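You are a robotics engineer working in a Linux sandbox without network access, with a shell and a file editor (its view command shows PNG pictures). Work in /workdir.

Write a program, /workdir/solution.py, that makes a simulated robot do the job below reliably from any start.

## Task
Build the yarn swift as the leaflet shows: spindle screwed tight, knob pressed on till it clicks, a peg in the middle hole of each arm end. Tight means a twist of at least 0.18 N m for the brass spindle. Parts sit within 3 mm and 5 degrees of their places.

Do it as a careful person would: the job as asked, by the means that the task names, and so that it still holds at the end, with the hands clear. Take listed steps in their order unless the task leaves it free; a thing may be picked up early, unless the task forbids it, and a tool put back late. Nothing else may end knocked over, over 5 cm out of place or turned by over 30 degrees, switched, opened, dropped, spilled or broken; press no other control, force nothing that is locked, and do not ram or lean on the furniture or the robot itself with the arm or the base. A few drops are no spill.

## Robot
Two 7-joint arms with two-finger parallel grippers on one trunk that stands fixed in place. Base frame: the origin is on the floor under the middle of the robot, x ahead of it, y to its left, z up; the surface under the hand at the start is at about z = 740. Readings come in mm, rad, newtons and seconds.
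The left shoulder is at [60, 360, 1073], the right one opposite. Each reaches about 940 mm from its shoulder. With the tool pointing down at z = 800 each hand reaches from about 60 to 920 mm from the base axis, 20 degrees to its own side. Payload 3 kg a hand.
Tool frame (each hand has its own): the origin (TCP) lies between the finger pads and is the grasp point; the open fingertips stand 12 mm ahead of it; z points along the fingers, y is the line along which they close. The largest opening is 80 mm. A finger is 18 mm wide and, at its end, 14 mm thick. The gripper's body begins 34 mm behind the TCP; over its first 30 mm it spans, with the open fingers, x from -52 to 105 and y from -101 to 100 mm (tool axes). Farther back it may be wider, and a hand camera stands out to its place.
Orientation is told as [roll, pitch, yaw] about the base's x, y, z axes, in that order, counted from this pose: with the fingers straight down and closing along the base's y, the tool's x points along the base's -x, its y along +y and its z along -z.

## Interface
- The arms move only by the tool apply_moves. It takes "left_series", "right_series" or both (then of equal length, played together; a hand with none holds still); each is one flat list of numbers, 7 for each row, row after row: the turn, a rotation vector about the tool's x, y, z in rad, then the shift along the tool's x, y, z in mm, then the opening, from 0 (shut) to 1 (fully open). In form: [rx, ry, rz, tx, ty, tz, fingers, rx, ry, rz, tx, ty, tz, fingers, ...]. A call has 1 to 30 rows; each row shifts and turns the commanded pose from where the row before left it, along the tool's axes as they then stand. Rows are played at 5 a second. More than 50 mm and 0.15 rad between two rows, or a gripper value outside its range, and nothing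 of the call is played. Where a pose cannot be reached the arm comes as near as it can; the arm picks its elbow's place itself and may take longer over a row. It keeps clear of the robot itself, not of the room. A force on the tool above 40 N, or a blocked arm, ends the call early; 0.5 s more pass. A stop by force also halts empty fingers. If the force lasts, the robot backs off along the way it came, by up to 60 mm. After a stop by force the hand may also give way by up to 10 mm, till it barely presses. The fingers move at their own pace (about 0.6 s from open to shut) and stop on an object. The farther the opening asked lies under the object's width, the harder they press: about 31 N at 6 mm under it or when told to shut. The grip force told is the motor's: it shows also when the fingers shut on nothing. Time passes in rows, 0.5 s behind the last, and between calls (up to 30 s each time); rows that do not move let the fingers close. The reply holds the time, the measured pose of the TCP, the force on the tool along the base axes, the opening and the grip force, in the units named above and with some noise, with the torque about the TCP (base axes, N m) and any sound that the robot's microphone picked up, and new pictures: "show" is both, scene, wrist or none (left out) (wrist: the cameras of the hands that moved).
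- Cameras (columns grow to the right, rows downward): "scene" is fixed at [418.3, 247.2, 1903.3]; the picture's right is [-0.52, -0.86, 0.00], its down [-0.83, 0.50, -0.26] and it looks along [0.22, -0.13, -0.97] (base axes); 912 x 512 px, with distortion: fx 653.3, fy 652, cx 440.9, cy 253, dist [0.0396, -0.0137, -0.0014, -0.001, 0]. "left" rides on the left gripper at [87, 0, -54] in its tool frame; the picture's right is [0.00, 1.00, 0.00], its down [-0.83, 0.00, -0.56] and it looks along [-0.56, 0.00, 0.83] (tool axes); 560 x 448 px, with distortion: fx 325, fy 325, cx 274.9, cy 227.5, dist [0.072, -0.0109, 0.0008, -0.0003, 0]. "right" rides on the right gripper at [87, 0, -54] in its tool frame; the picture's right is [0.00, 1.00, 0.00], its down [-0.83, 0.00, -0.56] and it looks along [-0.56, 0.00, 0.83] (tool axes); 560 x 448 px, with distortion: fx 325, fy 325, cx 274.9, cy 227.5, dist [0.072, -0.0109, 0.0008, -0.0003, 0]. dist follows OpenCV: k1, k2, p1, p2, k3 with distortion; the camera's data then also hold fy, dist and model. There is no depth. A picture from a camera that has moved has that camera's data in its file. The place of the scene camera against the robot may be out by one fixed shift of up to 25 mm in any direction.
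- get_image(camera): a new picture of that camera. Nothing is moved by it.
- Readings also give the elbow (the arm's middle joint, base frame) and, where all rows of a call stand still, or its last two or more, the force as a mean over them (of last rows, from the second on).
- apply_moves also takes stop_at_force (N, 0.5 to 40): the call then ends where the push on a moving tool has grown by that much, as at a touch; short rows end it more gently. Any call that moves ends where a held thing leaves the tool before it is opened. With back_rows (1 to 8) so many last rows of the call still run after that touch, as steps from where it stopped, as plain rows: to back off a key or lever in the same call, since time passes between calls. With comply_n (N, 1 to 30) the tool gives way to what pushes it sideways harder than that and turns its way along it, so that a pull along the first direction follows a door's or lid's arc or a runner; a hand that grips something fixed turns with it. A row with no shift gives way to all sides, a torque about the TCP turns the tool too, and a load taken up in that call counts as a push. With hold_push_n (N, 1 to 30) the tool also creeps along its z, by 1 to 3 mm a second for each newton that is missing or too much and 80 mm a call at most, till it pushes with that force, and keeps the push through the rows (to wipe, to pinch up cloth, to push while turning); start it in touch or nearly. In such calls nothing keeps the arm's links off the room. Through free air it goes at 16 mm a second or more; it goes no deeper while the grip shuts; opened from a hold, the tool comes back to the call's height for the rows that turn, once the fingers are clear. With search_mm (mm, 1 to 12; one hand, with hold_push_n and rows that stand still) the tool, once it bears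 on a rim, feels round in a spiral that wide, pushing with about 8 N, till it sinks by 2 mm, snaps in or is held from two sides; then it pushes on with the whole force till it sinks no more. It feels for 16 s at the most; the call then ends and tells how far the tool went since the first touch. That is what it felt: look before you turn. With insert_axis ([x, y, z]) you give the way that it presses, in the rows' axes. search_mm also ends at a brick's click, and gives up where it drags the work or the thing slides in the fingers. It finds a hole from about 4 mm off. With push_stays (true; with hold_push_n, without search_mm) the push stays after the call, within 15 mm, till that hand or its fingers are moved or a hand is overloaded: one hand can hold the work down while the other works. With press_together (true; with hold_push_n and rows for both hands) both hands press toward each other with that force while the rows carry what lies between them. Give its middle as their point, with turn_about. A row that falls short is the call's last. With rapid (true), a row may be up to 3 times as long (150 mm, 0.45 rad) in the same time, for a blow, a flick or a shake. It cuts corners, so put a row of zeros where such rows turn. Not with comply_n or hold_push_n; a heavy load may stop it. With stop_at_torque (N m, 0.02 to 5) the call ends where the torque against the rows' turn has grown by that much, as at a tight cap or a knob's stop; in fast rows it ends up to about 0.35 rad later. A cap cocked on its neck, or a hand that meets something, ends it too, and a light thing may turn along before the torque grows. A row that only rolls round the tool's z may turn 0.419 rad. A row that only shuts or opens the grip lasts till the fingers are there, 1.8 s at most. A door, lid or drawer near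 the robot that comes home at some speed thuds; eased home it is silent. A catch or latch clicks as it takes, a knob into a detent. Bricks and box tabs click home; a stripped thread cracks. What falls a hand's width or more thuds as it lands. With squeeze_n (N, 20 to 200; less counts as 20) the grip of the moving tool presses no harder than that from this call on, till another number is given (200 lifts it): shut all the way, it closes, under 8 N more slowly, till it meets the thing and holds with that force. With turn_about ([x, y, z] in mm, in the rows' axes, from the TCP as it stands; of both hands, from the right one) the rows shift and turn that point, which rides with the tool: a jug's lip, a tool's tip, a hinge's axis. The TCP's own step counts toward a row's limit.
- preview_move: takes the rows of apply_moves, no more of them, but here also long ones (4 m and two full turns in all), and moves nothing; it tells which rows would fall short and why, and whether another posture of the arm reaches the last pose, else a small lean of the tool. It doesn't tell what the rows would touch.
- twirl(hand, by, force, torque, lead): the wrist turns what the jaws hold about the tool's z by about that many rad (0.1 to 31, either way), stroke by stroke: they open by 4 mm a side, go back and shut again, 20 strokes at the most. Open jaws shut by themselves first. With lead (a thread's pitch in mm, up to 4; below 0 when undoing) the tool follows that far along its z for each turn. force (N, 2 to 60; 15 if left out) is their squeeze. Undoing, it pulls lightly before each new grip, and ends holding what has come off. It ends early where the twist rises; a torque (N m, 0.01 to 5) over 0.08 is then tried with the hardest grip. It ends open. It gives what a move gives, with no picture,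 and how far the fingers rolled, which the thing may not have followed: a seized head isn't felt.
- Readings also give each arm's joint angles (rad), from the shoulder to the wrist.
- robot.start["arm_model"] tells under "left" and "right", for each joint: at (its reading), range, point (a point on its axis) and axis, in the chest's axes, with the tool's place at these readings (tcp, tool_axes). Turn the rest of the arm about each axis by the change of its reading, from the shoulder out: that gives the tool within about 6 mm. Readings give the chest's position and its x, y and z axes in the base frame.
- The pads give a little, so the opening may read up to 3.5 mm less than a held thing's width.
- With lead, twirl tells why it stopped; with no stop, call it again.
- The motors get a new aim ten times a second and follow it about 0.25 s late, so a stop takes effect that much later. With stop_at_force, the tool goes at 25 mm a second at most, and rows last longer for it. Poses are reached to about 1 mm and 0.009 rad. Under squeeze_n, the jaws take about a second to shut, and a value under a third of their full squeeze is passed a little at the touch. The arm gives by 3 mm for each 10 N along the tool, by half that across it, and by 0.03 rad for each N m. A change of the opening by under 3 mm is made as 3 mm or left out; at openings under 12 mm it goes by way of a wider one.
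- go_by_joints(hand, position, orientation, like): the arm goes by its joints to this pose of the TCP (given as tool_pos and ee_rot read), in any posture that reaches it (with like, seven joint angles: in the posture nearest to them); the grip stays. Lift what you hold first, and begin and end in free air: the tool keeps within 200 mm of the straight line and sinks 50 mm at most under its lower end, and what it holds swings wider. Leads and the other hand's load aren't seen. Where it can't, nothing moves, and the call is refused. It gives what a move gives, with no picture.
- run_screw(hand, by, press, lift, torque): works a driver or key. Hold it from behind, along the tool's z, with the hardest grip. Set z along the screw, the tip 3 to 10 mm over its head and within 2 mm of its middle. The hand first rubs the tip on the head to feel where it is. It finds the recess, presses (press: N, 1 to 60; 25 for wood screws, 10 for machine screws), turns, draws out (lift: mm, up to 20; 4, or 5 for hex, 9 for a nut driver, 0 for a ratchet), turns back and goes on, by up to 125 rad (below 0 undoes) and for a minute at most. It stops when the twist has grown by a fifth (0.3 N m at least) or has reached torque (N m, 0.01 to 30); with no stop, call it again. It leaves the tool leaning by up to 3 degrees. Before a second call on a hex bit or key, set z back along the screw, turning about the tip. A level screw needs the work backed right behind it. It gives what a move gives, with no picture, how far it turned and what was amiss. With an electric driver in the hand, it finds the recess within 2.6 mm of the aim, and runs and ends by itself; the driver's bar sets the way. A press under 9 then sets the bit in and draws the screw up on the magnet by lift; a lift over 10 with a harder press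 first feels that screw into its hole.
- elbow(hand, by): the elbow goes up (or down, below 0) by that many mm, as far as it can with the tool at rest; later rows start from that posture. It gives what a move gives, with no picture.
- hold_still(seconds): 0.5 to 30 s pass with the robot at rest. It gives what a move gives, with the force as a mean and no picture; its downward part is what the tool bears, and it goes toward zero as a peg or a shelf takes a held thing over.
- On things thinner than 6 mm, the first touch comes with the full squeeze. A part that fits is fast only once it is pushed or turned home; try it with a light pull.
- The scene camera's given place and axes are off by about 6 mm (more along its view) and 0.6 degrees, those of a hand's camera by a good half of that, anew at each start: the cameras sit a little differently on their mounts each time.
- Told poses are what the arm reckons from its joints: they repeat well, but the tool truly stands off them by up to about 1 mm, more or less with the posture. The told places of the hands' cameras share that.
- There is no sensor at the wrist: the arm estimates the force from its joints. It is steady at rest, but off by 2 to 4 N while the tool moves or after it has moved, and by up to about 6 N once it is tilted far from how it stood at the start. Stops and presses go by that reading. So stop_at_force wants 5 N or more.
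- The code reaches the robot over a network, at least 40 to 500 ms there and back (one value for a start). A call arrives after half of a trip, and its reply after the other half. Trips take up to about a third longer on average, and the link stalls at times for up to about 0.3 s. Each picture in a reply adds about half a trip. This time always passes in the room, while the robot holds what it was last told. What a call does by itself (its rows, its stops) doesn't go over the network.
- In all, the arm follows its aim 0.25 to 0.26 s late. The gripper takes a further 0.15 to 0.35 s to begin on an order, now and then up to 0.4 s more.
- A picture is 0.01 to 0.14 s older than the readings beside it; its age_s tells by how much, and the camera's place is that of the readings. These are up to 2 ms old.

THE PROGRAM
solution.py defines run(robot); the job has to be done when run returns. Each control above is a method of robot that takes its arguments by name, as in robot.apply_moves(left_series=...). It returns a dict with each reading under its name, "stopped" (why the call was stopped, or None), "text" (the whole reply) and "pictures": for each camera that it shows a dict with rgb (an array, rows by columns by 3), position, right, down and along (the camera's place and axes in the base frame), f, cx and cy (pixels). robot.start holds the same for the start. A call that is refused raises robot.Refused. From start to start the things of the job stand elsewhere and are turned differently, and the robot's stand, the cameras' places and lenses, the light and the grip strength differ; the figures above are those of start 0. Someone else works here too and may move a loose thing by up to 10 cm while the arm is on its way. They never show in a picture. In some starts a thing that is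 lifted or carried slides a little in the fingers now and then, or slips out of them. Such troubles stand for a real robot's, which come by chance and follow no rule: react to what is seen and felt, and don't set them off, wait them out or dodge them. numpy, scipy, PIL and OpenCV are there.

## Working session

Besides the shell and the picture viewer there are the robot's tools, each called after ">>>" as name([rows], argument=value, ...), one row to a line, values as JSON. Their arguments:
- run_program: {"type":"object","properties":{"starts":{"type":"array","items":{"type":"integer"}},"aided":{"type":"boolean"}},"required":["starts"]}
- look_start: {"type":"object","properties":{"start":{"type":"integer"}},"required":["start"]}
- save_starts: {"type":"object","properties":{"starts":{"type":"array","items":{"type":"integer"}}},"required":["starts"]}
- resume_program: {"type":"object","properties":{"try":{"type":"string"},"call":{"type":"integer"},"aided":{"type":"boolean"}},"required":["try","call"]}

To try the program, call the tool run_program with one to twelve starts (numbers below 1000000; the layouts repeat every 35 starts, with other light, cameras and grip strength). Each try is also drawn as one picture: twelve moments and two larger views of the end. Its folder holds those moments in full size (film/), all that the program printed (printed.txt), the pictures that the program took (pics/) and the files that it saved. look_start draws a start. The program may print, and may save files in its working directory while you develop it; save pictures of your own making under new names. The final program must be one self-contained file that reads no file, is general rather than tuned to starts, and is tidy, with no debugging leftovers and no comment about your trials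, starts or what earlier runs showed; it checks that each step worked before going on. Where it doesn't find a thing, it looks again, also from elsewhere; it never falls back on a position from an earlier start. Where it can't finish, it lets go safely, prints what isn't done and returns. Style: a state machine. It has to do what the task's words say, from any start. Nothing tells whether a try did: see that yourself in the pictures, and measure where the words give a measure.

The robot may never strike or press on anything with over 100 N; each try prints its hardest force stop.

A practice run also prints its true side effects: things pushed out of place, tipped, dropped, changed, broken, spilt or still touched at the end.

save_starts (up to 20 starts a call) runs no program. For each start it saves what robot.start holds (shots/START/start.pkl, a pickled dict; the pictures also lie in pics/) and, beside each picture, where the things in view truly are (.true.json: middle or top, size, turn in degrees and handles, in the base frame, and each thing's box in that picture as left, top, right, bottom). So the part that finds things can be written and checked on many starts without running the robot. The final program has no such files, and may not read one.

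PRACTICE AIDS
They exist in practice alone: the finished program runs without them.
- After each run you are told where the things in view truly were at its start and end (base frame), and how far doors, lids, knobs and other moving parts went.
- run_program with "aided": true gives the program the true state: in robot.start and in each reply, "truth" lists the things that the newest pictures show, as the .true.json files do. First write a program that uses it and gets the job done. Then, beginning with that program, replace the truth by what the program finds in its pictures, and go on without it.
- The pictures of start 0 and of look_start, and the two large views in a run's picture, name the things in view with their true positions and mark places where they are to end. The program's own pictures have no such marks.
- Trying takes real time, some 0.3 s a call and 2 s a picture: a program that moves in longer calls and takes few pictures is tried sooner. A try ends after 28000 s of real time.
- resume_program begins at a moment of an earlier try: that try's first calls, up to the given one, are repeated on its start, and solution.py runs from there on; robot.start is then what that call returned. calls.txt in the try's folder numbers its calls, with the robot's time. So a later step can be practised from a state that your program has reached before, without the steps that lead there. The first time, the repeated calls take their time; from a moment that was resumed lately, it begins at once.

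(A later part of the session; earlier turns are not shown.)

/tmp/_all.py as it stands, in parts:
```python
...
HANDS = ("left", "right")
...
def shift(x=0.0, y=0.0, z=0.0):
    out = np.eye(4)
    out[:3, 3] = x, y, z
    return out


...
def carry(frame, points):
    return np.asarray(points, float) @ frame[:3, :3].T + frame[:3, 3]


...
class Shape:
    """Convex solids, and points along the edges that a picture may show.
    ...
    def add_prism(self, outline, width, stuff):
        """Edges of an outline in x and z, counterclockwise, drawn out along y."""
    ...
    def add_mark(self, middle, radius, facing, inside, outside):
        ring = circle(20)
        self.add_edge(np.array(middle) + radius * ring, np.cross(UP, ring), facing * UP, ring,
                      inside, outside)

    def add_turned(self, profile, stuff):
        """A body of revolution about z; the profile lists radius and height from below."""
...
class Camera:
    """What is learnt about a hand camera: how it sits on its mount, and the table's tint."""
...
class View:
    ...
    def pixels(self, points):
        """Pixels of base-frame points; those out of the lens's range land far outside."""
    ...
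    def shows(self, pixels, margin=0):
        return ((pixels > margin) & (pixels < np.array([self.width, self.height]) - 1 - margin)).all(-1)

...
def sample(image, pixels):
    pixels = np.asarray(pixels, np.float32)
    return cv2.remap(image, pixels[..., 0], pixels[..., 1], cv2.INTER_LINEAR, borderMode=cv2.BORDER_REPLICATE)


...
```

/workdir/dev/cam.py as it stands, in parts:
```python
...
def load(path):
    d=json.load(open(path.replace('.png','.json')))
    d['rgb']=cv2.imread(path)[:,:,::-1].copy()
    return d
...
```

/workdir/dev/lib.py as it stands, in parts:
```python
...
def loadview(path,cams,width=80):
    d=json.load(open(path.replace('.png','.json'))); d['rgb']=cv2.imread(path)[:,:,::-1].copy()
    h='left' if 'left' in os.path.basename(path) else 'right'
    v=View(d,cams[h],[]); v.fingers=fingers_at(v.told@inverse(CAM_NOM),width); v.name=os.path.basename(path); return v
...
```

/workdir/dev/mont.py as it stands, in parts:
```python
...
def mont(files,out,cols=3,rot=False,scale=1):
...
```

```bash
cd /workdir; cat src/20_vision.py dev/lib.py dev/mont.py
```

```text
# ---------------------------------------------------------------- pictures

class Thing:
    """A shape at a pose; the pose is None while the thing is not found."""

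    def __init__(self, name, shape, at=None):
        self.name, self.shape, self.at = name, shape, at


def finger(side):
    shape = Shape()
    shape.solids = [box((-9.5, 9.5), (0, side * 9), (-7, 12.5), RUBBER),
                    box((-10, 10), (side * 9, side * 15), (-7, 12.5), PLASTIC),
                    Solid([(x, side * y, z) for x in (-11, 11)
                           for y, z in ((8, -7), (16, -7), (27, -26), (10, -26), (10, -36), (27, -36))], PLASTIC)]
    return shape


FINGERS = {side: finger(side) for side in (1, -1)}


def fingers_at(tool, width):
    return [Thing("finger", shape, tool @ shift(y=side * width / 2)) for side, shape in FINGERS.items()]


class Camera:
    """What is learnt about a hand camera: how it sits on its mount, and the table's tint."""

    def __init__(self):
        self.mount = np.eye(4)
        self.table_tint = None


class View:
    """One picture, with the place of its camera."""

    def __init__(self, picture, camera, fingers):
        self.camera, self.fingers = camera, fingers
        self.rgb = picture["rgb"].astype(np.float32)
        self.height, self.width = self.rgb.shape[:2]
        self.focal = np.array([picture["f"], picture.get("fy", picture["f"])])
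        self.centre = np.array([picture["cx"], picture["cy"]])
        self.lens = np.array(picture.get("dist", np.zeros(5)), float)
        axes = np.array([picture["right"], picture["down"], picture["along"]]).T
        self.told = pose(picture["position"], Rotation.from_matrix(axes).as_rotvec())
        self.jitter = np.eye(4)
        logs = np.log(cv2.GaussianBlur(self.rgb, (0, 0), 0.7) + 8)
        self.tint = np.dstack([logs[..., 0] - logs[..., 1], logs[..., 1] - logs[..., 2], logs.mean(2)])

    @property
    def at(self):
        return self.told @ self.camera.mount @ self.jitter

    def pixels(self, points):
        """Pixels of base-frame points; those out of the lens's range land far outside."""
        seen = carry(inverse(self.at), points)
        x, y = seen[..., 0] / np.maximum(seen[..., 2], 1), seen[..., 1] / np.maximum(seen[..., 2], 1)
        k1, k2, p1, p2, k3 = self.lens
        r2 = np.minimum(x * x + y * y, 1.6)
        gain = 1 + r2 * (k1 + r2 * (k2 + r2 * k3))
        bent = np.stack([x * gain + 2 * p1 * x * y + p2 * (r2 + 2 * x * x),
                         y * gain + 2 * p2 * x * y + p1 * (r2 + 2 * y * y)], -1)
        return np.where(seen[..., 2:] > 1, np.clip(bent, -9, 9), 9) * self.focal + self.centre

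    def rays(self, pixels):
        matrix = np.array([[self.focal[0], 0, self.centre[0]], [0, self.focal[1], self.centre[1]], [0, 0, 1]])
        plain = cv2.undistortPoints(np.array(pixels, float).reshape(-1, 1, 2), matrix, self.lens)[:, 0]
        return unit(np.c_[plain, np.ones(len(plain))] @ self.at[:3, :3].T)

    def on_level(self, pixels, z):
        rays, eye = self.rays(pixels), self.at[:3, 3]
        return eye + rays * ((z - eye[2]) / np.minimum(rays[:, 2], -1e-3))[:, None]

    def shows(self, pixels, margin=0):
        return ((pixels > margin) & (pixels < np.array([self.width, self.height]) - 1 - margin)).all(-1)

    def first_met(self, rays, things):
        """Depth and stuff of the nearest thing along each ray."""
        depth, stuff = np.full(len(rays), np.inf), np.full(len(rays), TABLE)
        for thing in (*things, *self.fingers):
            back = inverse(thing.at)
            own_depth, own_stuff = thing.shape.depth_along(carry(back, self.at[:3, 3]), rays @ back[:3, :3].T)
            nearer = own_depth < depth
            depth[nearer], stuff[nearer] = own_depth[nearer], own_stuff[nearer]
        return depth, stuff


def sample(image, pixels):
    pixels = np.asarray(pixels, np.float32)
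    return cv2.remap(image, pixels[..., 0], pixels[..., 1], cv2.INTER_LINEAR, borderMode=cv2.BORDER_REPLICATE)


class Edges:
    """The edge points of one thing that one view should show, and where the view has them."""

    def __init__(self, view, thing, scene, reach):
        self.view, self.thing = view, thing
        rows = thing.shape.outline(carry(inverse(thing.at), view.at[:3, 3]))
        places = carry(thing.at, rows[:, :3])
        pixels = view.pixels(places)
        keep = view.shows(pixels, reach + 4)
        rows, places, pixels = rows[keep], places[keep], pixels[keep]
        along = unit(view.pixels(carry(thing.at, rows[:, :3] + 0.1 * rows[:, 3:6])) - pixels)
        outward = np.where(rows[:, 13:] >= 0, rows[:, 9:12], rows[:, 6:9] + rows[:, 9:12])
        outward = view.pixels(carry(thing.at, rows[:, :3] + 0.1 * outward)) - pixels
        across = along[:, ::-1] * (1, -1)
        across *= np.where((across * outward).sum(1, keepdims=True) < 0, -1, 1)
        inside, outside = rows[:, 12].astype(int), rows[:, 13].astype(int)
        keep = np.zeros(len(rows), bool)
        if len(rows):
            probes = pixels + across * np.array([0, -2.5, 1.5, 4])[:, None, None]
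            depth, stuff = view.first_met(view.rays(probes), scene)
            depth, stuff = depth.reshape(4, -1), stuff.reshape(4, -1)
            distance = np.linalg.norm(places - view.at[:3, 3], axis=1)
            bounding = (stuff[1] == inside) & (stuff[2] == stuff[3]) & (stuff[2] != inside) & (depth[2] > distance - 8)
            keep = (depth[0] > distance - 2) & np.where(outside >= 0, abs(depth - distance).max(0) < 10, bounding)
            outside = np.where(outside >= 0, outside, stuff[2])
        self.rows = rows[keep]
        self.local, self.across = rows[keep, :3], across[keep]
        self.pixels, self.found = pixels[keep], np.zeros(keep.sum(), bool)
        if keep.any():
            self.search(along[keep], inside[keep], outside[keep], reach)

    def search(self, along, inside, outside, reach):
        """Takes the step of the expected tint across each edge point, then centres on it."""
        offsets = np.arange(-reach - 1.5, reach + 1.51, 0.5)
        tints = self.across_edge(self.view.tint, self.pixels, offsets, along) * (1, 1, 0.3)
        steps = tints[:, 6:] - tints[:, :-6]
        expected = (TINTS[outside] - TINTS[inside]) * (1, 1, 0.3)
        size = np.linalg.norm(expected, axis=1)
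        strength = (steps * unit(expected)[:, None]).sum(2)
        shiny = (inside == STEEL) & (outside == TABLE)
        strength[shiny] = np.linalg.norm(steps[shiny], axis=2)
        offsets = offsets[3:-3]
        best = (strength * np.exp(-0.4 * (offsets / reach) ** 2)).argmax(1)
        self.found = strength[np.arange(len(best)), best] > np.where(inside == BORE, 0.04, np.maximum(0.2 * size, 0.05))
        self.found &= (best > 0) & (best < len(offsets) - 1)
        self.pixels = self.pixels + self.across * offsets[best, None]
        offsets = np.arange(-2, 2.01, 0.5)
        for _ in range(2):
            colours = self.across_edge(self.view.rgb, self.pixels, offsets, along)
            slopes = (np.diff(colours, axis=1) * unit(colours[:, -1:] - colours[:, :1])).sum(2)
            weights = np.maximum(slopes, 0) ** 2 + 1e-9
            self.pixels = self.pixels + self.across * (weights @ (offsets[1:] - 0.25) / weights.sum(1))[:, None]

    def across_edge(self, image, pixels, offsets, along):
        line = pixels[:, None] + self.across[:, None] * offsets[:, None]
        return sum(sample(image, line + side * along[:, None]) for side in (-0.8, 0, 0.8)) / 3

    def misses(self):
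        return ((self.pixels - self.view.pixels(carry(self.thing.at, self.local))) * self.across).sum(1)

    def agreeing(self):
        return self.found & (abs(self.misses()) < 1.0)

    def slopes(self, frame):
        """How each point moves across its edge when it is shifted and turned in frame's axes."""
        camera = self.view.at
        places = carry(self.thing.at, self.local)
        seen = carry(inverse(camera), places)
        pull = self.across * self.view.focal / seen[:, 2:]
        pull = np.c_[pull, -(pull * seen[:, :2]).sum(1) / seen[:, 2]] @ camera[:3, :3].T @ frame[:3, :3]
        return np.c_[pull, np.cross(carry(inverse(frame), places), pull)]


class Freedom:
    """Lets a fit shift and turn things together in the axes of a frame, each way by its spread."""

    def __init__(self, things, spread, frame):
        self.things, self.spread, self.frame = things, np.array(spread, float), frame
        self.moved = np.zeros(6)

    def slopes(self, edges):
        return edges.slopes(self.frame) if edges.thing in self.things else None

    def move(self, step):
        motion = self.frame @ pose(step[:3], step[3:]) @ inverse(self.frame)
        for thing in self.things:
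            thing.at = motion @ thing.at
        self.frame = shift(*self.frame[:3, :3] @ step[:3]) @ self.frame


class MountFreedom(Freedom):
    """Lets a fit change how a camera sits on its hand."""

    def __init__(self, camera):
        super().__init__((), (3, 3, 3, 0.01, 0.01, 0.01), None)
        self.camera = camera
        self.moved = np.r_[camera.mount[:3, 3], turn_of(camera.mount)]

    def slopes(self, edges):
        return -edges.slopes(edges.view.at) if edges.view.camera is self.camera else None

    def move(self, step):
        self.camera.mount = self.camera.mount @ pose(step[:3], step[3:])


class JitterFreedom(Freedom):
    """Lets a fit allow for the arm's own error at one picture."""

    def __init__(self, view):
        super().__init__((), (0.3, 0.3, 0.3, 0.0007, 0.0007, 0.0007), None)
        self.view = view
        self.moved = np.r_[view.jitter[:3, 3], turn_of(view.jitter)]

    def slopes(self, edges):
        return -edges.slopes(self.view.at) if edges.view is self.view else None

    def move(self, step):
        self.view.jitter = self.view.jitter @ pose(step[:3], step[3:])


def sliding(*things):
    """The freedom of things that stand or lie on the table."""
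    return Freedom(things, (30, 30, 0, 0, 0, 0.3), shift(*things[0].at[:3, 3]))


def fit(views, things, freedoms, scene, reaches=(8, 4, 2.5, 2)):
    """Moves what is free until the things' edges match the views; returns the last edges."""
    spread = np.concatenate([freedom.spread for freedom in freedoms])
    for reach in reaches:
        all_edges = [Edges(view, thing, scene, reach) for view in views for thing in things]
        all_edges = [edges for edges in all_edges if len(edges.found)]
        for tolerance in np.geomspace(reach, reach / 4, 4):
            normal = np.eye(len(spread))
            pull = -np.concatenate([freedom.moved for freedom in freedoms]) / np.maximum(spread, 1e-9) * (spread > 0)
            for edges in all_edges:
                blocks = [(i, freedom.slopes(edges)) for i, freedom in enumerate(freedoms)]
                blocks = [(i, slopes) for i, slopes in blocks if slopes is not None]
                if blocks:
                    columns = np.concatenate([np.arange(6) + 6 * i for i, _ in blocks])
                    slopes = np.hstack([slopes for _, slopes in blocks]) * spread[columns]
                    misses = edges.misses()
                    weights = edges.found / (1 + (misses / tolerance) ** 2) ** 1.5
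                    normal[np.ix_(columns, columns)] += slopes.T @ (slopes * weights[:, None])
                    pull[columns] += slopes.T @ (misses * weights)
            steps = (np.linalg.solve(normal, pull) * spread).reshape(-1, 6)
            for freedom, step in zip(freedoms, steps):
                freedom.move(step)
                freedom.moved = freedom.moved + step
    return all_edges


def agreement(all_edges, *things):
    """The share of the things' expected edge points that the views bear out, and their number."""
    flags = [edges.agreeing() for edges in all_edges if edges.thing in things]
    count = sum(map(len, flags))
    return sum(flag.sum() for flag in flags) / (count + 5), count

import glob,json,sys,os
_src=''.join(open(f).read() for f in sorted(glob.glob('/workdir/src/[0-9]*.py')))
open('/tmp/_all.py','w').write(_src)
exec(compile(_src,'/tmp/_all.py','exec'))
from mont import mont
CAM_NOM=np.eye(4); CAM_NOM[:3,:3]=np.array([[0,1,0],[-.8269,0,-.5624],[-.5624,0,.8269]]).T; CAM_NOM[:3,3]=(86.8,0,-53.5)
def loadview(path,cams,width=80):
    d=json.load(open(path.replace('.png','.json'))); d['rgb']=cv2.imread(path)[:,:,::-1].copy()
    h='left' if 'left' in os.path.basename(path) else 'right'
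    v=View(d,cams[h],[]); v.fingers=fingers_at(v.told@inverse(CAM_NOM),width); v.name=os.path.basename(path); return v
def draw(view,all_edges,s=2):
    im=cv2.resize(view.rgb.astype(np.uint8)[:,:,::-1],None,fx=s,fy=s,interpolation=cv2.INTER_CUBIC)
    for e in all_edges:
        if e.view is view:
            for p,ok,f in zip(view.pixels(carry(e.thing.at,e.local)),e.agreeing(),e.found):
                cv2.circle(im,tuple(int(round(x)) for x in ((p+.5)*s-.5)*16),16,(0,255,0) if ok else (0,0,255) if f else (255,0,255),-1,cv2.LINE_AA,4)
    return im
import sys,cv2,numpy as np
def mont(files,out,cols=3,rot=False,scale=1):
    ims=[cv2.imread(f) if isinstance(f,str) else f for f in files]
    h=max(i.shape[0] for i in ims); w=max(i.shape[1] for i in ims)
    o=[]
    for f,i in zip(files,ims):
        if rot: i=i[::-1,::-1]
        c=np.zeros((h,w,3),np.uint8); c[:i.shape[0],:i.shape[1]]=i
        if scale!=1: c=cv2.resize(c,None,fx=scale,fy=scale,interpolation=cv2.INTER_CUBIC if scale>1 else cv2.INTER_AREA)
        if isinstance(f,str): cv2.putText(c,f.split('/')[-1][:-4],(4,16),0,0.5,(255,255,255),1)
        o.append(c)
    while len(o)%cols: o.append(o[0]*0)
    cv2.imwrite(out,np.vstack([np.hstack(o[i:i+cols]) for i in range(0,len(o),cols)]))
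if __name__=='__main__':
    a=sys.argv[1:]
    mont(a[4:],a[0],int(a[1]),int(a[2]),float(a[3]))
```

```bash
cd /workdir; sed -i "s/^        print(h,'go'.*$/        pass/" solution.py; cp solution.py dev/survey_prog.py; grep -n "pass" solution.py; cat dev/geo.py dev/geo2.py | head -80; ls runs runs/007_start0 runs/007_start0/pics
```

```text
32:        pass
from lib import *
import time
S=make_shapes(DIMS)
cams={h:Camera() for h in HANDS}
views=[loadview(f,cams) for f in sorted(glob.glob('/workdir/runs/005_start0/pics/0[5-8]*t.png'))[:-2]]
views+=[loadview(f'/workdir/runs/004_start0/pics/{n}.png',cams) for n in '002_right 012_right 013_right 014_right 016_right 017_right 020_right 023_left 024_left'.split()]
r=np.radians
T=[Thing(n,S[n],flat(x,y,740,r(a))) for n,x,y,a in [('lower foot',534,-93,105),('upper foot',708,217,15),('lower arm',721,424,-2),('upper arm',787,504,0),('block',724,-69,4),('knob',660,-403,0)]]
T+=[Thing('peg',S['peg'],flat(x,y,764)) for x,y in [(646,-39),(686,-107),(716,-35),(756,-103)]]
T+=[Thing('spindle',S['spindle'],flat(845,-78+16-4,756,r(-95))@about('y',PI/2))]
def run_fit(reaches):
    fr=[sliding(t) for t in T]+[MountFreedom(c) for c in cams.values()]+[JitterFreedom(v) for v in views]
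    return fit(views,T,fr,T,reaches)
t0=time.time(); E=run_fit((10,8,5,3,2)); print(time.time()-t0)
def report():
    for t in T: print(t.name,t.at[:3,3].round(2),np.degrees(yaw_of(t.at)).round(2),np.round(agreement(E,t),2))
    for h,c in cams.items(): print(h,c.mount[:3,3].round(2),turn_of(c.mount).round(4))
    print('jit',np.std([v.jitter[:3,3] for v in views],0).round(2),np.std([turn_of(v.jitter) for v in views],0).round(4))
report()
if __name__=='__main__':
    mont([draw(views[i],E,1.2) for i in (0,3,7,9,10,12,14,16,22)],'/tmp/a.png',3,1)
from geo import *
import lib
foot=T[0]
bad={'061_right.png','062_right.png','064_right.png','067_right.png','068_right.png','070_right.png'}
# extra side view of the peg in the hand
pv=loadview('/workdir/runs/006_start0/pics/019_left.png',cams)
hp=Thing('peg',S['peg'],flat(560,-60,976))
fg=fingers_at(tool_at([559.7,-60.1,1049.3]),18.2)
fit([pv],[hp],[Freedom([hp],(9,0.5,9,0.0,.03,0),hp.at.copy())],[hp]+fg)
keys=[k for k in DIMS]
def solve():
    global S,E
    for it in range(4):
        E=run_fit((4,2) if it<2 else (2,))
        E+=fit([pv],[hp],[Freedom([hp],(9,0.5,9,0.0,.03,0),hp.at.copy())],[hp]+fg,(2,))
        E=[e for e in E if not (e.thing is foot and e.view.name in bad)]
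        fr=[sliding(t) for t in T]+[MountFreedom(c) for c in cams.values()]+[JitterFreedom(v) for v in views]+[Freedom([hp],(9,0.5,9,0.0,.03,0),hp.at.copy())]
        spread=np.concatenate([f.spread for f in fr]+[np.full(len(keys),0.7)])
        alts=[make_shapes({**DIMS,k:DIMS[k]+0.001}) for k in keys]
        N=np.eye(len(spread)); b=np.zeros(len(spread)); b[:6*len(fr)]=-np.concatenate([f.moved for f in fr])/np.maximum(spread[:6*len(fr)],1e-9)*(spread[:6*len(fr)]>0)
        for e in E:
            J=np.zeros((len(e.found),len(spread)))
            for i,f in enumerate(fr):
                s=f.slopes(e)
                if s is not None: J[:,6*i:6*i+6]=s
            eye=carry(inverse(e.thing.at),e.view.at[:3,3]); base=e.thing.shape.outline(eye)[:,:3]
            idx=np.array([np.argmin(((base-p)**2).sum(1)) for p in e.local]); sl=e.slopes(e.thing.at)[:,:3]
            for j,a in enumerate(alts):
                o=a[e.thing.name].outline(eye)[:,:3]
                if len(o)==len(base):
                    d=(o-base)[idx]/0.001; d[abs(d).max(1)>5]=0
                    J[:,6*len(fr)+j]=(sl*d).sum(1)
            J*=spread; m=e.misses(); w=e.found/(1+(m/0.7)**2)**1.5
            N+=J.T@(J*w[:,None]); b+=J.T@(m*w)
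        st=np.linalg.solve(N,b)*spread
        for f,s in zip(fr,st[:6*len(fr)].reshape(-1,6)): f.move(s)
        for k,s in zip(keys,st[6*len(fr):]): DIMS[k]+=s
        S=make_shapes(DIMS)
        for t in T+[hp]: t.shape=S[t.name]
    print({k:round(float(v),2) for k,v in DIMS.items()})
solve(); E=[e for e in run_fit((2,)) if not (e.thing is foot and e.view.name in bad)]
import geo; geo.E=E; report()
for nm in ['lower foot','upper foot','lower arm','upper arm','block']:
    for lab,sel in [('bottom',lambda r:(r[:,2]<.1)),('top',lambda r:(r[:,2]>15)&(r[:,13]<0)),('mark',lambda r:r[:,13]>=0)]:
        m=np.concatenate([e.misses()[e.found&sel(e.rows)] for e in E if e.thing.name==nm])
        print(nm,lab,len(m),np.percentile(m,[10,50,90]).round(2))
runs:
001_start0
004_start0
005_start0
006_start0
007_start0
007_start1
007_start10
007_start11
007_start2
007_start3
007_start4
007_start5
007_start6
007_start7
007_start8
007_start9

runs/007_start0:
calls.txt
film
film.png
pics
printed.txt
solution.py

runs/007_start0/pics:
000_left.json
000_left.png
000_right.json
000_right.png
000_scene.json
000_scene.png
002_right.json
002_right.png
003_right.json
003_right.png
005_right.json
005_right.png
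006_right.json
006_right.png
008_right.json
008_right.png
011_left.json
011_left.png
012_left.json
012_left.png
013_left.json
013_left.png
015_left.json
015_left.png
016_left.json
016_left.png
```

>>> run_program(starts=[12,13,14,15,16,17,18,19,20,21,22,23])

```text
start 12: the program ran to its end; ended at 34 s after 13 calls; force stops 0; side effects: none; picture: runs/008_start12/film.png
truly, at the start (base frame, mm): 
truly, at the end (base frame, mm):

start 13: the program ran to its end; ended at 35 s after 13 calls; force stops 0; side effects: none; picture: runs/008_start13/film.png
truly, at the start (base frame, mm): 
truly, at the end (base frame, mm):

start 14: the program ran to its end; ended at 31 s after 13 calls; force stops 0; side effects: none; picture: runs/008_start14/film.png
truly, at the start (base frame, mm): 
truly, at the end (base frame, mm):

start 15: the program ran to its end; ended at 34 s after 13 calls; force stops 0; side effects: none; picture: runs/008_start15/film.png
truly, at the start (base frame, mm): 
truly, at the end (base frame, mm):

start 16: the program ran to its end; ended at 37 s after 13 calls; force stops 0; side effects: none; picture: runs/008_start16/film.png
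truly, at the start (base frame, mm): 
truly, at the end (base frame, mm):

start 17: the program ran to its end; ended at 32 s after 13 calls; force stops 0; side effects: none; picture: runs/008_start17/film.png
truly, at the start (base frame, mm): 
truly, at the end (base frame, mm):

start 18: the program ran to its end; ended at 34 s after 13 calls; force stops 0; side effects: none; picture: runs/008_start18/film.png
truly, at the start (base frame, mm): 
truly, at the end (base frame, mm):

start 19: the program ran to its end; ended at 35 s after 13 calls; force stops 0; side effects: none; picture: runs/008_start19/film.png
truly, at the start (base frame, mm): 
truly, at the end (base frame, mm):

start 20: the program ran to its end; ended at 35 s after 13 calls; force stops 0; side effects: none; picture: runs/008_start20/film.png
truly, at the start (base frame, mm): 
truly, at the end (base frame, mm):

start 21: the program ran to its end; ended at 37 s after 13 calls; force stops 0; side effects: none; picture: runs/008_start21/film.png
truly, at the start (base frame, mm): 
truly, at the end (base frame, mm):

start 22: the program ran to its end; ended at 37 s after 13 calls; force stops 0; side effects: none; picture: runs/008_start22/film.png
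truly, at the start (base frame, mm): 
truly, at the end (base frame, mm):

start 23: the program ran to its end; ended at 33 s after 13 calls; force stops 0; side effects: none; picture: runs/008_start23/film.png
truly, at the start (base frame, mm): 
truly, at the end (base frame, mm):
```

>>> run_program(starts=[24,25,26,27,28,29,30,31,32,33,34])

```text
start 24: the program ran to its end; ended at 40 s after 13 calls; force stops 0; side effects: none; picture: runs/009_start24/film.png
truly, at the start (base frame, mm): 
truly, at the end (base frame, mm):

start 25: the program ran to its end; ended at 36 s after 13 calls; force stops 0; side effects: none; picture: runs/009_start25/film.png
truly, at the start (base frame, mm): 
truly, at the end (base frame, mm):

start 26: the program ran to its end; ended at 35 s after 13 calls; force stops 0; side effects: none; picture: runs/009_start26/film.png
truly, at the start (base frame, mm): 
truly, at the end (base frame, mm):

start 27: the program ran to its end; ended at 33 s after 13 calls; force stops 0; side effects: none; picture: runs/009_start27/film.png
truly, at the start (base frame, mm): 
truly, at the end (base frame, mm):

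start 28: the program ran to its end; ended at 40 s after 13 calls; force stops 0; side effects: none; picture: runs/009_start28/film.png
truly, at the start (base frame, mm): 
truly, at the end (base frame, mm):

start 29: the program ran to its end; ended at 33 s after 13 calls; force stops 0; side effects: none; picture: runs/009_start29/film.png
truly, at the start (base frame, mm): 
truly, at the end (base frame, mm):

start 30: the program ran to its end; ended at 36 s after 13 calls; force stops 0; side effects: none; picture: runs/009_start30/film.png
truly, at the start (base frame, mm): 
truly, at the end (base frame, mm):

start 31: the program ran to its end; ended at 32 s after 13 calls; force stops 0; side effects: none; picture: runs/009_start31/film.png
truly, at the start (base frame, mm): 
truly, at the end (base frame, mm):

start 32: the program ran to its end; ended at 44 s after 13 calls; force stops 0; side effects: none; picture: runs/009_start32/film.png
truly, at the start (base frame, mm): 
truly, at the end (base frame, mm):

start 33: the program ran to its end; ended at 35 s after 13 calls; force stops 0; side effects: none; picture: runs/009_start33/film.png
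truly, at the start (base frame, mm): 
truly, at the end (base frame, mm):

start 34: the program ran to its end; ended at 32 s after 13 calls; force stops 0; side effects: none; picture: runs/009_start34/film.png
truly, at the start (base frame, mm): 
truly, at the end (base frame, mm):
```

```bash
cd /workdir; mkdir -p survey; for d in runs/00[789]_start*; do n=${d##*start}; ln -sfn /workdir/$d/pics survey/$n; done; ls survey | wc -l; ls survey/13; python3 dev/mont.py /tmp/a.png 4 1 0.8 survey/13/000_left.png survey/13/000_right.png $(ls survey/13/0*[0-9]_{right,left}.png | grep -v 000_)
```

```text
35
000_left.json
000_left.png
000_right.json
000_right.png
000_scene.json
000_scene.png
002_right.json
002_right.png
003_right.json
003_right.png
005_right.json
005_right.png
006_right.json
006_right.png
008_right.json
008_right.png
011_left.json
011_left.png
012_left.json
012_left.png
013_left.json
013_left.png
015_left.json
015_left.png
016_left.json
016_left.png
```

View /tmp/a.png

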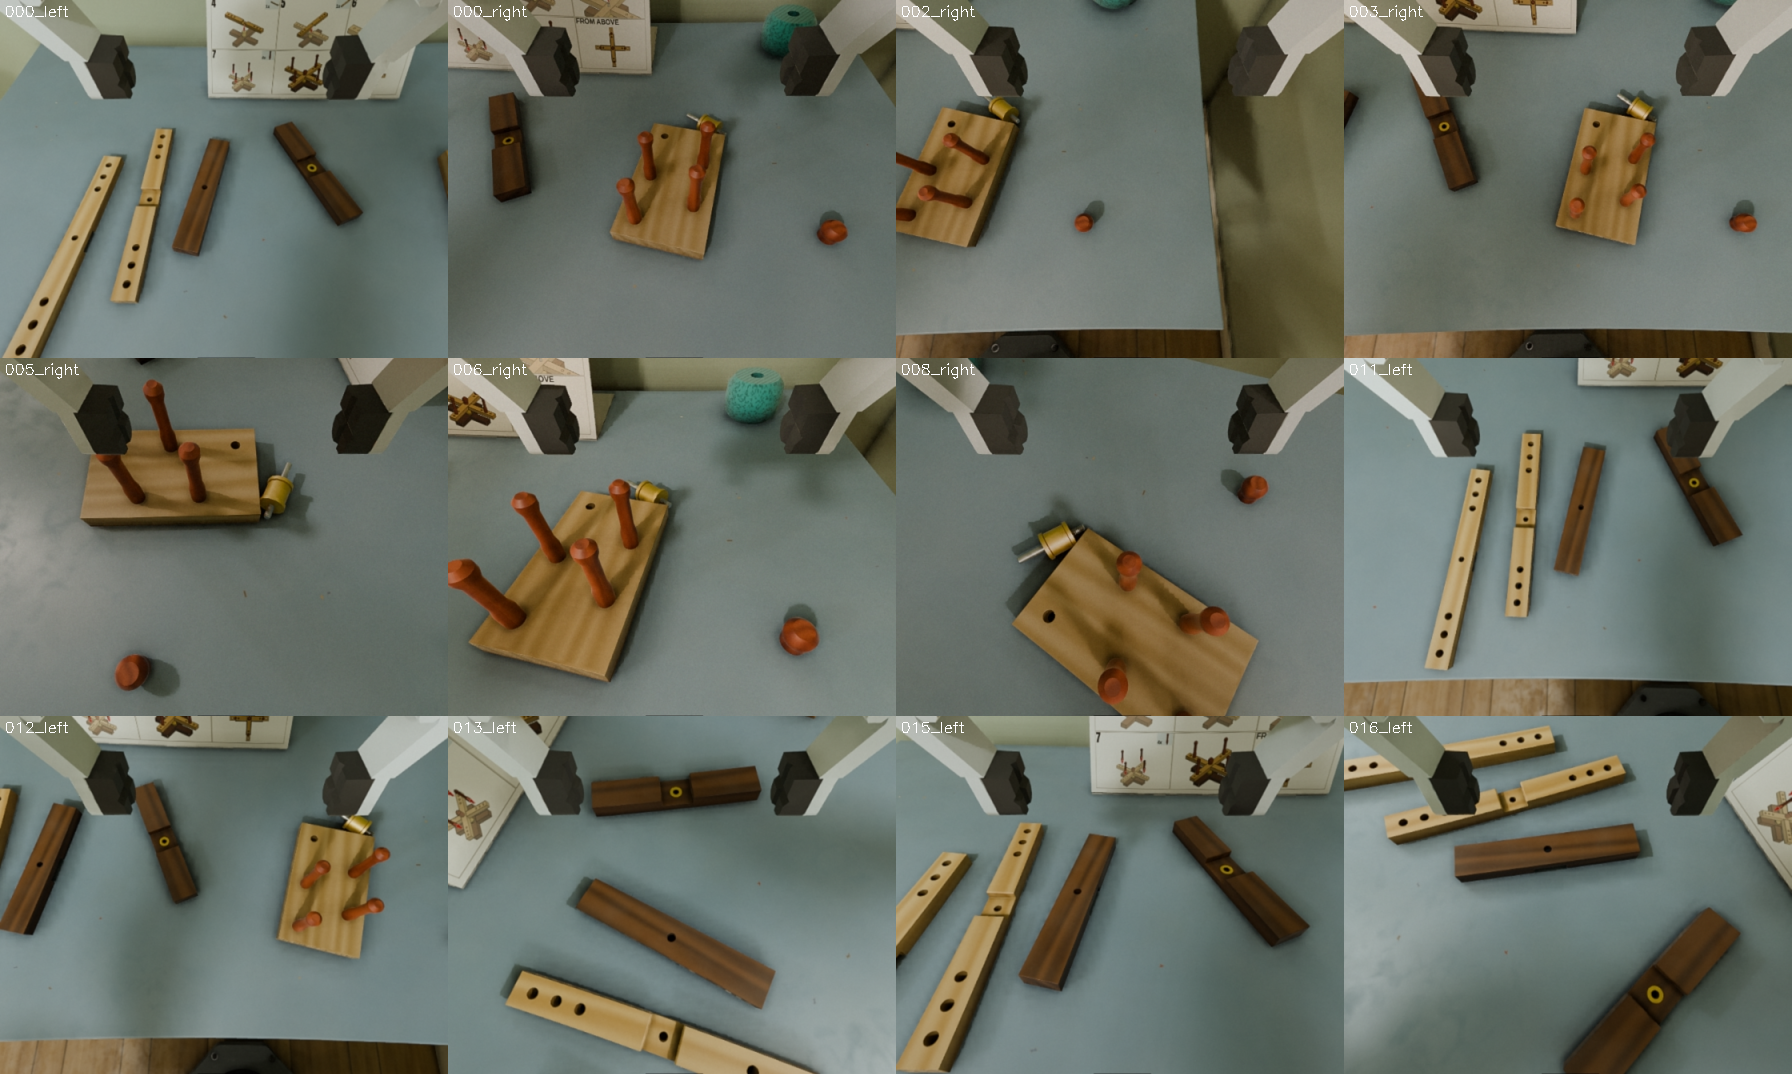

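```bash
cd /workdir; cat > dev/t2.py <<'E'
from lib import *
def views_of(n):
    cams={h:Camera() for h in HANDS}
    return cams,[loadview(f,cams) for f in sorted(glob.glob(f'/workdir/survey/{n}/*t.png'))]
if __name__=='__main__':
  ims=[]
  for n in range(35):
    cams,V=views_of(n)
    g=np.stack(np.meshgrid(np.arange(540,850,10),np.arange(-450,550,10),[740]),-1).reshape(-1,3)
    out=[]
    for h in HANDS:
        T=[]
        for v in V:
            if v.camera is cams[h]:
                p=v.pixels(g); p=p[v.shows(p,3)&(p[:,1]<300)]
                T.append(np.median(sample(v.tint,p[None])[0],0))
        out.append(np.r_[np.median(T,0),np.ptp(T,axis=0)].round(2))
    if n%3==0: print(n,*out)
    v=V[3]; tt=out[1]
    d=v.tint-tt[:3]
    ims.append(np.clip(np.dstack([d[...,2]*80+128,d[...,1]*200+64,d[...,0]*200+64]),0,255).astype(np.uint8))
  mont(ims,'/tmp/a.png',7,1,0.48)
E
python3 dev/t2.py
```

```text
0 [-0.04  0.05  5.02  0.    0.03  0.2 ] [-0.06  0.04  5.08  0.01  0.04  0.19]
3 [-0.09  0.04  4.94  0.01  0.02  0.15] [-0.04  0.04  4.95  0.01  0.03  0.12]
6 [-0.06  0.03  5.08  0.02  0.05  0.19] [-0.05  0.02  5.08  0.02  0.    0.09]
9 [-0.16 -0.03  4.79  0.01  0.02  0.11] [-0.08  0.03  4.89  0.01  0.03  0.14]
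12 [-0.09  0.05  4.88  0.01  0.07  0.25] [-0.07  0.03  5.02  0.01  0.06  0.35]
15 [-0.04  0.05  5.11  0.01  0.03  0.1 ] [-0.11  0.01  5.12  0.01  0.01  0.16]
18 [-0.08  0.02  5.02  0.01  0.04  0.18] [-0.07  0.02  5.09  0.01  0.01  0.12]
21 [-0.08 -0.01  4.83  0.02  0.03  0.16] [-0.16 -0.05  5.04  0.02  0.01  0.1 ]
24 [-0.05  0.03  4.91  0.01  0.02  0.13] [-0.07  0.02  5.03  0.01  0.03  0.19]
27 [-0.03  0.05  5.01  0.01  0.04  0.08] [-0.08  0.    4.91  0.03  0.01  0.14]
30 [-0.09 -0.    5.01  0.02  0.03  0.21] [-0.09  0.01  4.95  0.02  0.01  0.16]
33 [-0.08  0.03  5.    0.02  0.02  0.05] [-0.05  0.02  4.92  0.03  0.02  0.13]
```

View /tmp/a.png

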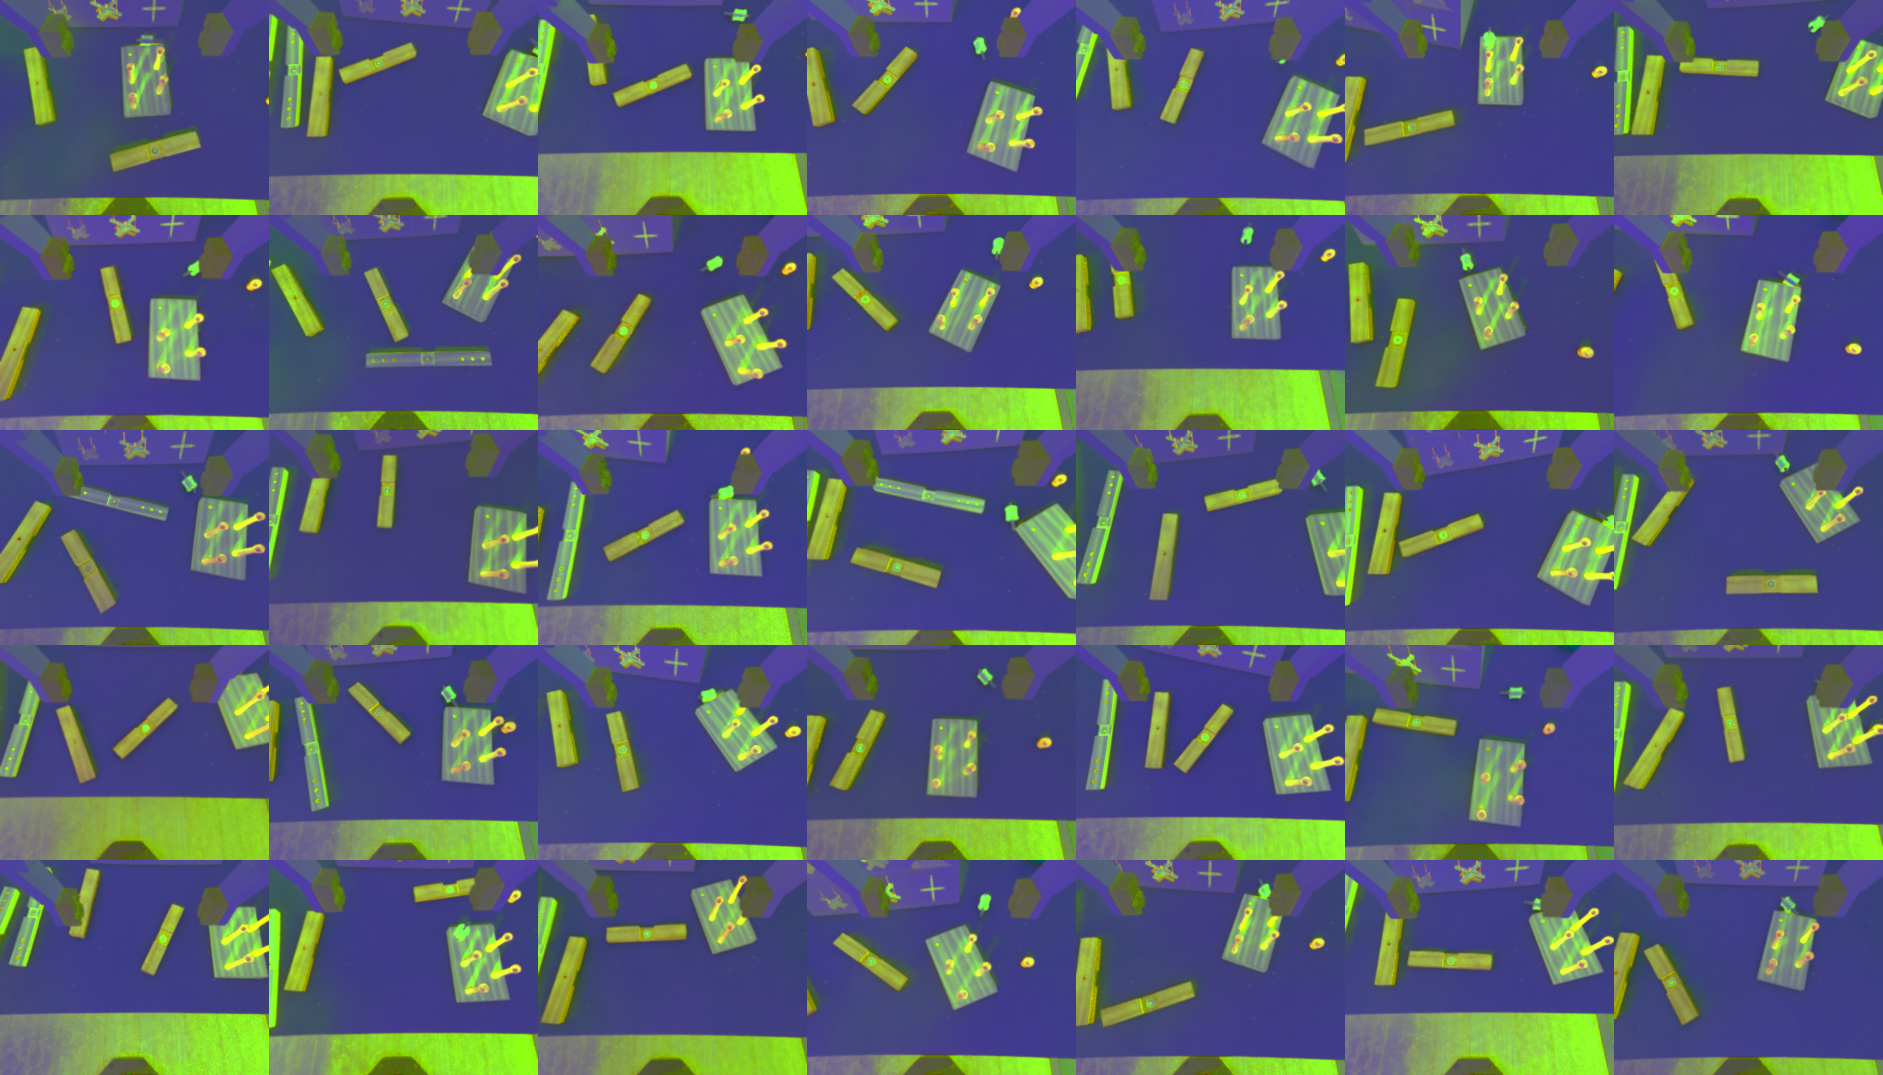

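```bash
cd /workdir; cat > dev/t3.py <<'E'
from t2 import *
import pickle
for n in range(0,35):
    s=pickle.load(open(f'/workdir/shots/{n}/start.pkl','rb'))
    if n<2: print([k for k in s]); print(s['text'][:300])
    print(n,s['chest position'],s['left_tool_pos'],s['right_tool_pos'],s['left_ee_rot'],s['right_ee_rot']) if n%3==0 else 0
s=pickle.load(open(f'/workdir/shots/0/start.pkl','rb'))
print(s['arm_model']['right'])
E
python3 dev/t3.py; cat dev/cam.py | head -30
```

```text
['stopped', 'text', 'clock', 'left_tool_pos', 'left_ee_rot', 'left_contact_force', 'left_moment', 'left_gripper_width', 'left_gripper_force', 'left_joint angles', 'left_elbow', 'right_tool_pos', 'right_ee_rot', 'right_contact_force', 'right_moment', 'right_gripper_width', 'right_gripper_force', 'right_joint angles', 'right_elbow', 'chest position', 'chest axes', 'pictures', 'arm_model']
clock: 0.0
left_tool_pos: [608.7, 308.2, 1021.9]
left_ee_rot: [0.0, 0.0, -0.002]
left_contact_force: [0.0, 0.0, 0.0]
left_moment: [0.0, 0.0, 0.0]
left_gripper_width: 80.2
left_gripper_force: 0.0
left_joint angles: [0.096, 0.061, -0.003, 2.124, 0.0, 0.956, 0.093]
left_elbow: [161.9, 349.8, 1383.0]
ri
0 [-0.0, 0.2, 1072.9] [608.7, 308.2, 1021.9] [575.8, -264.9, 1034.1] [0.0, 0.0, -0.002] [-0.002, 0.0, 0.0]
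['stopped', 'text', 'clock', 'left_tool_pos', 'left_ee_rot', 'left_contact_force', 'left_moment', 'left_gripper_width', 'left_gripper_force', 'left_joint angles', 'left_elbow', 'right_tool_pos', 'right_ee_rot', 'right_contact_force', 'right_moment', 'right_gripper_width', 'right_gripper_force', 'right_joint angles', 'right_elbow', 'chest position', 'chest axes', 'pictures', 'arm_model']
clock: 0.0
left_tool_pos: [542.7, 188.8, 1074.8]
left_ee_rot: [0.0, 0.002, 0.002]
left_contact_force: [0.0, 0.0, 0.0]
left_moment: [0.0, 0.0, 0.0]
left_gripper_width: 80.1
left_gripper_force: 0.0
left_joint angles: [0.255, -0.106, 0.084, 2.183, 0.01, 1.066, 0.333]
left_elbow: [105.0, 341.1, 1396.1]

3 [-0.1, -0.1, 1072.9] [586.6, 290.4, 1090.3] [668.8, -184.3, 1072.8] [0.0, -0.002, -0.002] [0.0, 0.0, -0.002]
6 [-0.1, -0.1, 1072.9] [597.6, 181.2, 1083.0] [586.1, -366.8, 1034.9] [0.0, 0.0, 0.0] [0.0, 0.0, 0.0]
9 [0.1, 0.1, 1073.1] [510.2, 195.5, 1046.8] [537.6, -167.0, 1029.0] [0.0, 0.002, -0.002] [0.0, -0.001, 0.0]
12 [-0.1, -0.0, 1073.2] [561.7, 307.8, 1064.2] [478.0, -83.7, 1074.3] [0.0, 0.0, -0.002] [0.0, 0.0, -0.001]
15 [-0.1, 0.0, 1073.0] [551.4, 105.5, 1014.7] [535.2, -260.8, 1030.6] [0.0, 0.0, 0.0] [0.0, 0.0, -0.002]
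18 [-0.1, -0.1, 1073.1] [612.5, 40.2, 1080.6] [536.2, -337.3, 1005.3] [0.0, 0.002, 0.0] [0.0, 0.0, -0.002]
21 [0.1, -0.1, 1073.0] [407.4, 50.7, 1048.8] [303.0, -702.5, 1012.6] [0.0, 0.003, 0.003] [0.0, 0.0, 0.0]
24 [-0.1, -0.3, 1073.2] [482.6, 267.6, 989.2] [606.4, -205.6, 1073.7] [0.0, 0.0, -0.003] [0.0, 0.0, -0.002]
27 [-0.1, 0.0, 1072.9] [556.7, 148.3, 990.6] [458.5, -272.8, 1053.7] [0.0, 0.0, 0.0] [-0.002, 0.0, 0.0]
30 [0.2, 0.3, 1072.9] [515.9, 154.3, 1000.2] [488.9, -284.0, 1004.7] [0.0, 0.0, 0.0] [0.0, 0.002, 0.0]
33 [-0.1, 0.1, 1073.2] [658.0, 219.8, 1041.2] [557.1, -281.7, 1013.4] [0.0, 0.0, 0.0] [0.0, 0.0, 0.0]
{'at': [0.09861, -0.02758, 0.08412, 2.20156, 0.00052, 0.96779, 0.18186], 'range': [[-2.86234, 2.86234], [-1.72788, 1.72788], [-2.86234, 2.86234], [0.10472, 3.03687], [-2.86234, 2.86234], [-0.57596, 3.12414], [-3.64774, 2.07694]], 'point': [[60.0, -360.0, 0.0], [60.0, -360.0, 0.0], [51.4, -360.9, 315.9], [132.4, -345.9, 318.1], [489.5, -280.2, 168.2], [489.5, -280.2, 168.2], [576.0, -264.5, 61.2]], 'axis': [[0.0, 0.0, 1.0], [-0.0985, 0.9951, 0.0], [-0.0274, -0.0027, 0.9996], [-0.1817, 0.9833, -0.0023], [0.81, 0.1484, -0.5674], [-0.1814, 0.9834, -0.0018], [0.0, -0.0018, -1.0]], 'slides': [False, False, False, False, False, False, False], 'tcp': [576.0, -264.6, -38.8], 'tool_axes': [[-1.0, -0.0006, 0.0], [-0.0006, 1.0, -0.0018], [0.0, -0.0018, -1.0]]}
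import numpy as np, cv2, json, pickle
def load(path):
    d=json.load(open(path.replace('.png','.json')))
    d['rgb']=cv2.imread(path)[:,:,::-1].copy()
    return d
def KD(p):
    return np.array([[p['f'],0,p['cx']],[0,p.get('fy',p['f']),p['cy']],[0,0,1.]]),np.array(p.get('dist',[0]*5),float)
def rays(p,uv):
    K,D=KD(p)
    n=cv2.undistortPoints(np.array(uv,float).reshape(-1,1,2),K,D).reshape(-1,2)
    R=np.array([p['right'],p['down'],p['along']],float)
    return np.c_[n,np.ones(len(n))]@R
def onz(p,uv,z):
    r=rays(p,uv); c=np.array(p['position'],float)
    return c+r*((z-c[2])/r[:,2])[:,None]
def proj(p,X):
    K,D=KD(p); R=np.array([p['right'],p['down'],p['along']],float)
    Y=(np.array(X,float).reshape(-1,3)-np.array(p['position']))@R.T
    return cv2.projectPoints(Y,np.zeros(3),np.zeros(3),K,D)[0].reshape(-1,2)
def ortho(p,x0,x1,y0,y1,z,s=1.0):
    xs=np.arange(x1,x0,-1/s); ys=np.arange(y1,y0,-1/s)
    X,Y=np.meshgrid(xs,ys,indexing='ij')
    uv=proj(p,np.c_[X.ravel(),Y.ravel(),np.full(X.size,z)]).reshape(*X.shape,2).astype(np.float32)
    return cv2.remap(p['rgb'],uv[...,0],uv[...,1],cv2.INTER_CUBIC)
def tri(obs):
    A=np.zeros((3,3));b=np.zeros(3)
    for p,uv in obs:
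        r=rays(p,[uv])[0]; r/=np.linalg.norm(r); M=np.eye(3)-np.outer(r,r); A+=M; b+=M@np.array(p['position'])
    return np.linalg.solve(A,b)
def plane(p,o,u,v,ur,vr,s,grid=10):
```

```bash
cd /workdir; cat > src/15_parts.py <<'E'

def turned(*sections):
    shape = Shape()
    for profile, stuff in sections:
        shape.add_turned(profile, stuff)
    return shape


def slab(length, width, height, stuff):
    shape = Shape()
    shape.add_prism([(-length / 2, 0), (length / 2, 0), (length / 2, height), (-length / 2, height)], width, stuff)
    shape.solids = [box((-length / 2, length / 2), (-width / 2, width / 2), (0, height), stuff)]
    return shape


ARM_HOLES = [(0, 4.4)] + [(side * x, 5.3) for side in (1, -1) for x in (85, 110, 135)]
LOWER_FOOT = Bar(220, 40, 20, 41.2, True, WALNUT, [])
LOWER_FOOT.add_mark((0, 0, 10), 8.1, 1, BRASS, WALNUT)
LOWER_FOOT.add_mark((0, 0, 10), 4, 1, BORE, BRASS)
UPPER_FOOT = Bar(220, 40, 20, 41.2, False, WALNUT, [(0, 4.7)])
LOWER_ARM = Bar(310, 32, 18, 33.2, True, BEECH, ARM_HOLES)
UPPER_ARM = Bar(310, 32, 18, 33.2, False, BEECH, ARM_HOLES)
SPINDLE = turned(([(3.8, -15.5), (3.8, 0)], STEEL),
                 ([(15.7, 0), (15.7, 4), (14, 4), (14, 28), (15.7, 28), (15.7, 32)], BRASS),
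                 ([(3.9, 32), (3.9, 62.5)], STEEL))
KNOB = turned(([(11.2, 0), (11.2, 9.4), (12.5, 9.4), (14.1, 20.8), (8.9, 28.5)], RED))
PEG = turned(([(4.85, -16), (4.85, 0), (9, 0), (9, 19), (7, 30), (7, 64), (10, 78.5), (5.8, 84.3)], RED))
BLOCK = slab(200, 120, 24, BEECH)
BLOCK.add_mark((75, 35, 24), 5.75, 1, BORE, BEECH)
SPINDLE_SLOT = shift(75, 35, 24)
PEG_SLOTS = [shift(x, y, 24) for x, y in ((-75, 35), (-40, -35), (-5, 35), (30, -35))]
E
cat > dev/f1.py <<'E'
from t2 import *
import time,pickle
CELL=3.0
GX,GY=np.arange(380,1120,CELL),np.arange(-800,800,CELL)
def grid(z): return np.stack(np.meshgrid(GX,GY,[z],indexing='ij'),-1)[:,:,0]
def label(v):
    g=grid(740)[55:150:3,120:420:3].reshape(-1,3); p=v.pixels(g); p=p[v.shows(p,3)&(p[:,1]<300)]
    tt=np.median(sample(v.tint,p[None])[0],0)
    d=v.tint-tt; v.d=d
    warm=d[...,0]+d[...,1]
    L=np.full(warm.shape,TABLE,np.uint8)
    L[(warm>0.2)]=BEECH
    L[(warm>0.2)&(d[...,2]<-0.3)]=WALNUT
    L[(d[...,0]>0.55)&(d[...,0]>0.8*d[...,1])&(d[...,2]>-0.75)]=RED
    m=np.zeros(warm.shape,np.uint8)
    for f in v.fingers:
        for s in f.shape.solids:
            cv2.fillConvexPoly(m,cv2.convexHull(v.pixels(carry(f.at,s.corners)).round().astype(np.int32)),1)
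    L[cv2.dilate(m,np.ones((9,9)))>0]=255
    v.labels=L
def evidence(V,stuff,z):
    G=grid(z); tot=np.zeros(G.shape[:2],np.float32); cnt=tot.copy()
    for v in V:
        p=v.pixels(G).astype(np.float32)
        l=cv2.remap(v.labels,p[...,0],p[...,1],cv2.INTER_NEAREST,borderValue=255)
        tot+=np.where(l==stuff,1,np.where(l==TABLE,-1,np.where(l==255,0,-0.2))); cnt+=l!=255
    return tot/(cnt+0.3)
if __name__=='__main__':
  ims=[]
  for n in (0,1,8,9,14,17,21,29,32,5):
    cams,V=views_of(n)
    for v in V: label(v)
    E=np.dstack([evidence(V,s,750) for s in (WALNUT,BEECH,RED)])
    ims.append(((E+1)*127).astype(np.uint8)[::-1,::-1])
    if n==8:
        col=np.zeros((256,3),np.uint8); col[BEECH]=0,255,0; col[WALNUT]=255,0,0; col[RED]=0,0,255; col[255]=80
        mont([col[v.labels]//2+v.rgb[...,::-1].astype(np.uint8)//2 for v in V],'/tmp/b.png',4,1,0.7)
  mont(ims,'/tmp/a.png',3,0,1)
E
python3 dev/f1.py
```

```text
(no output)
```

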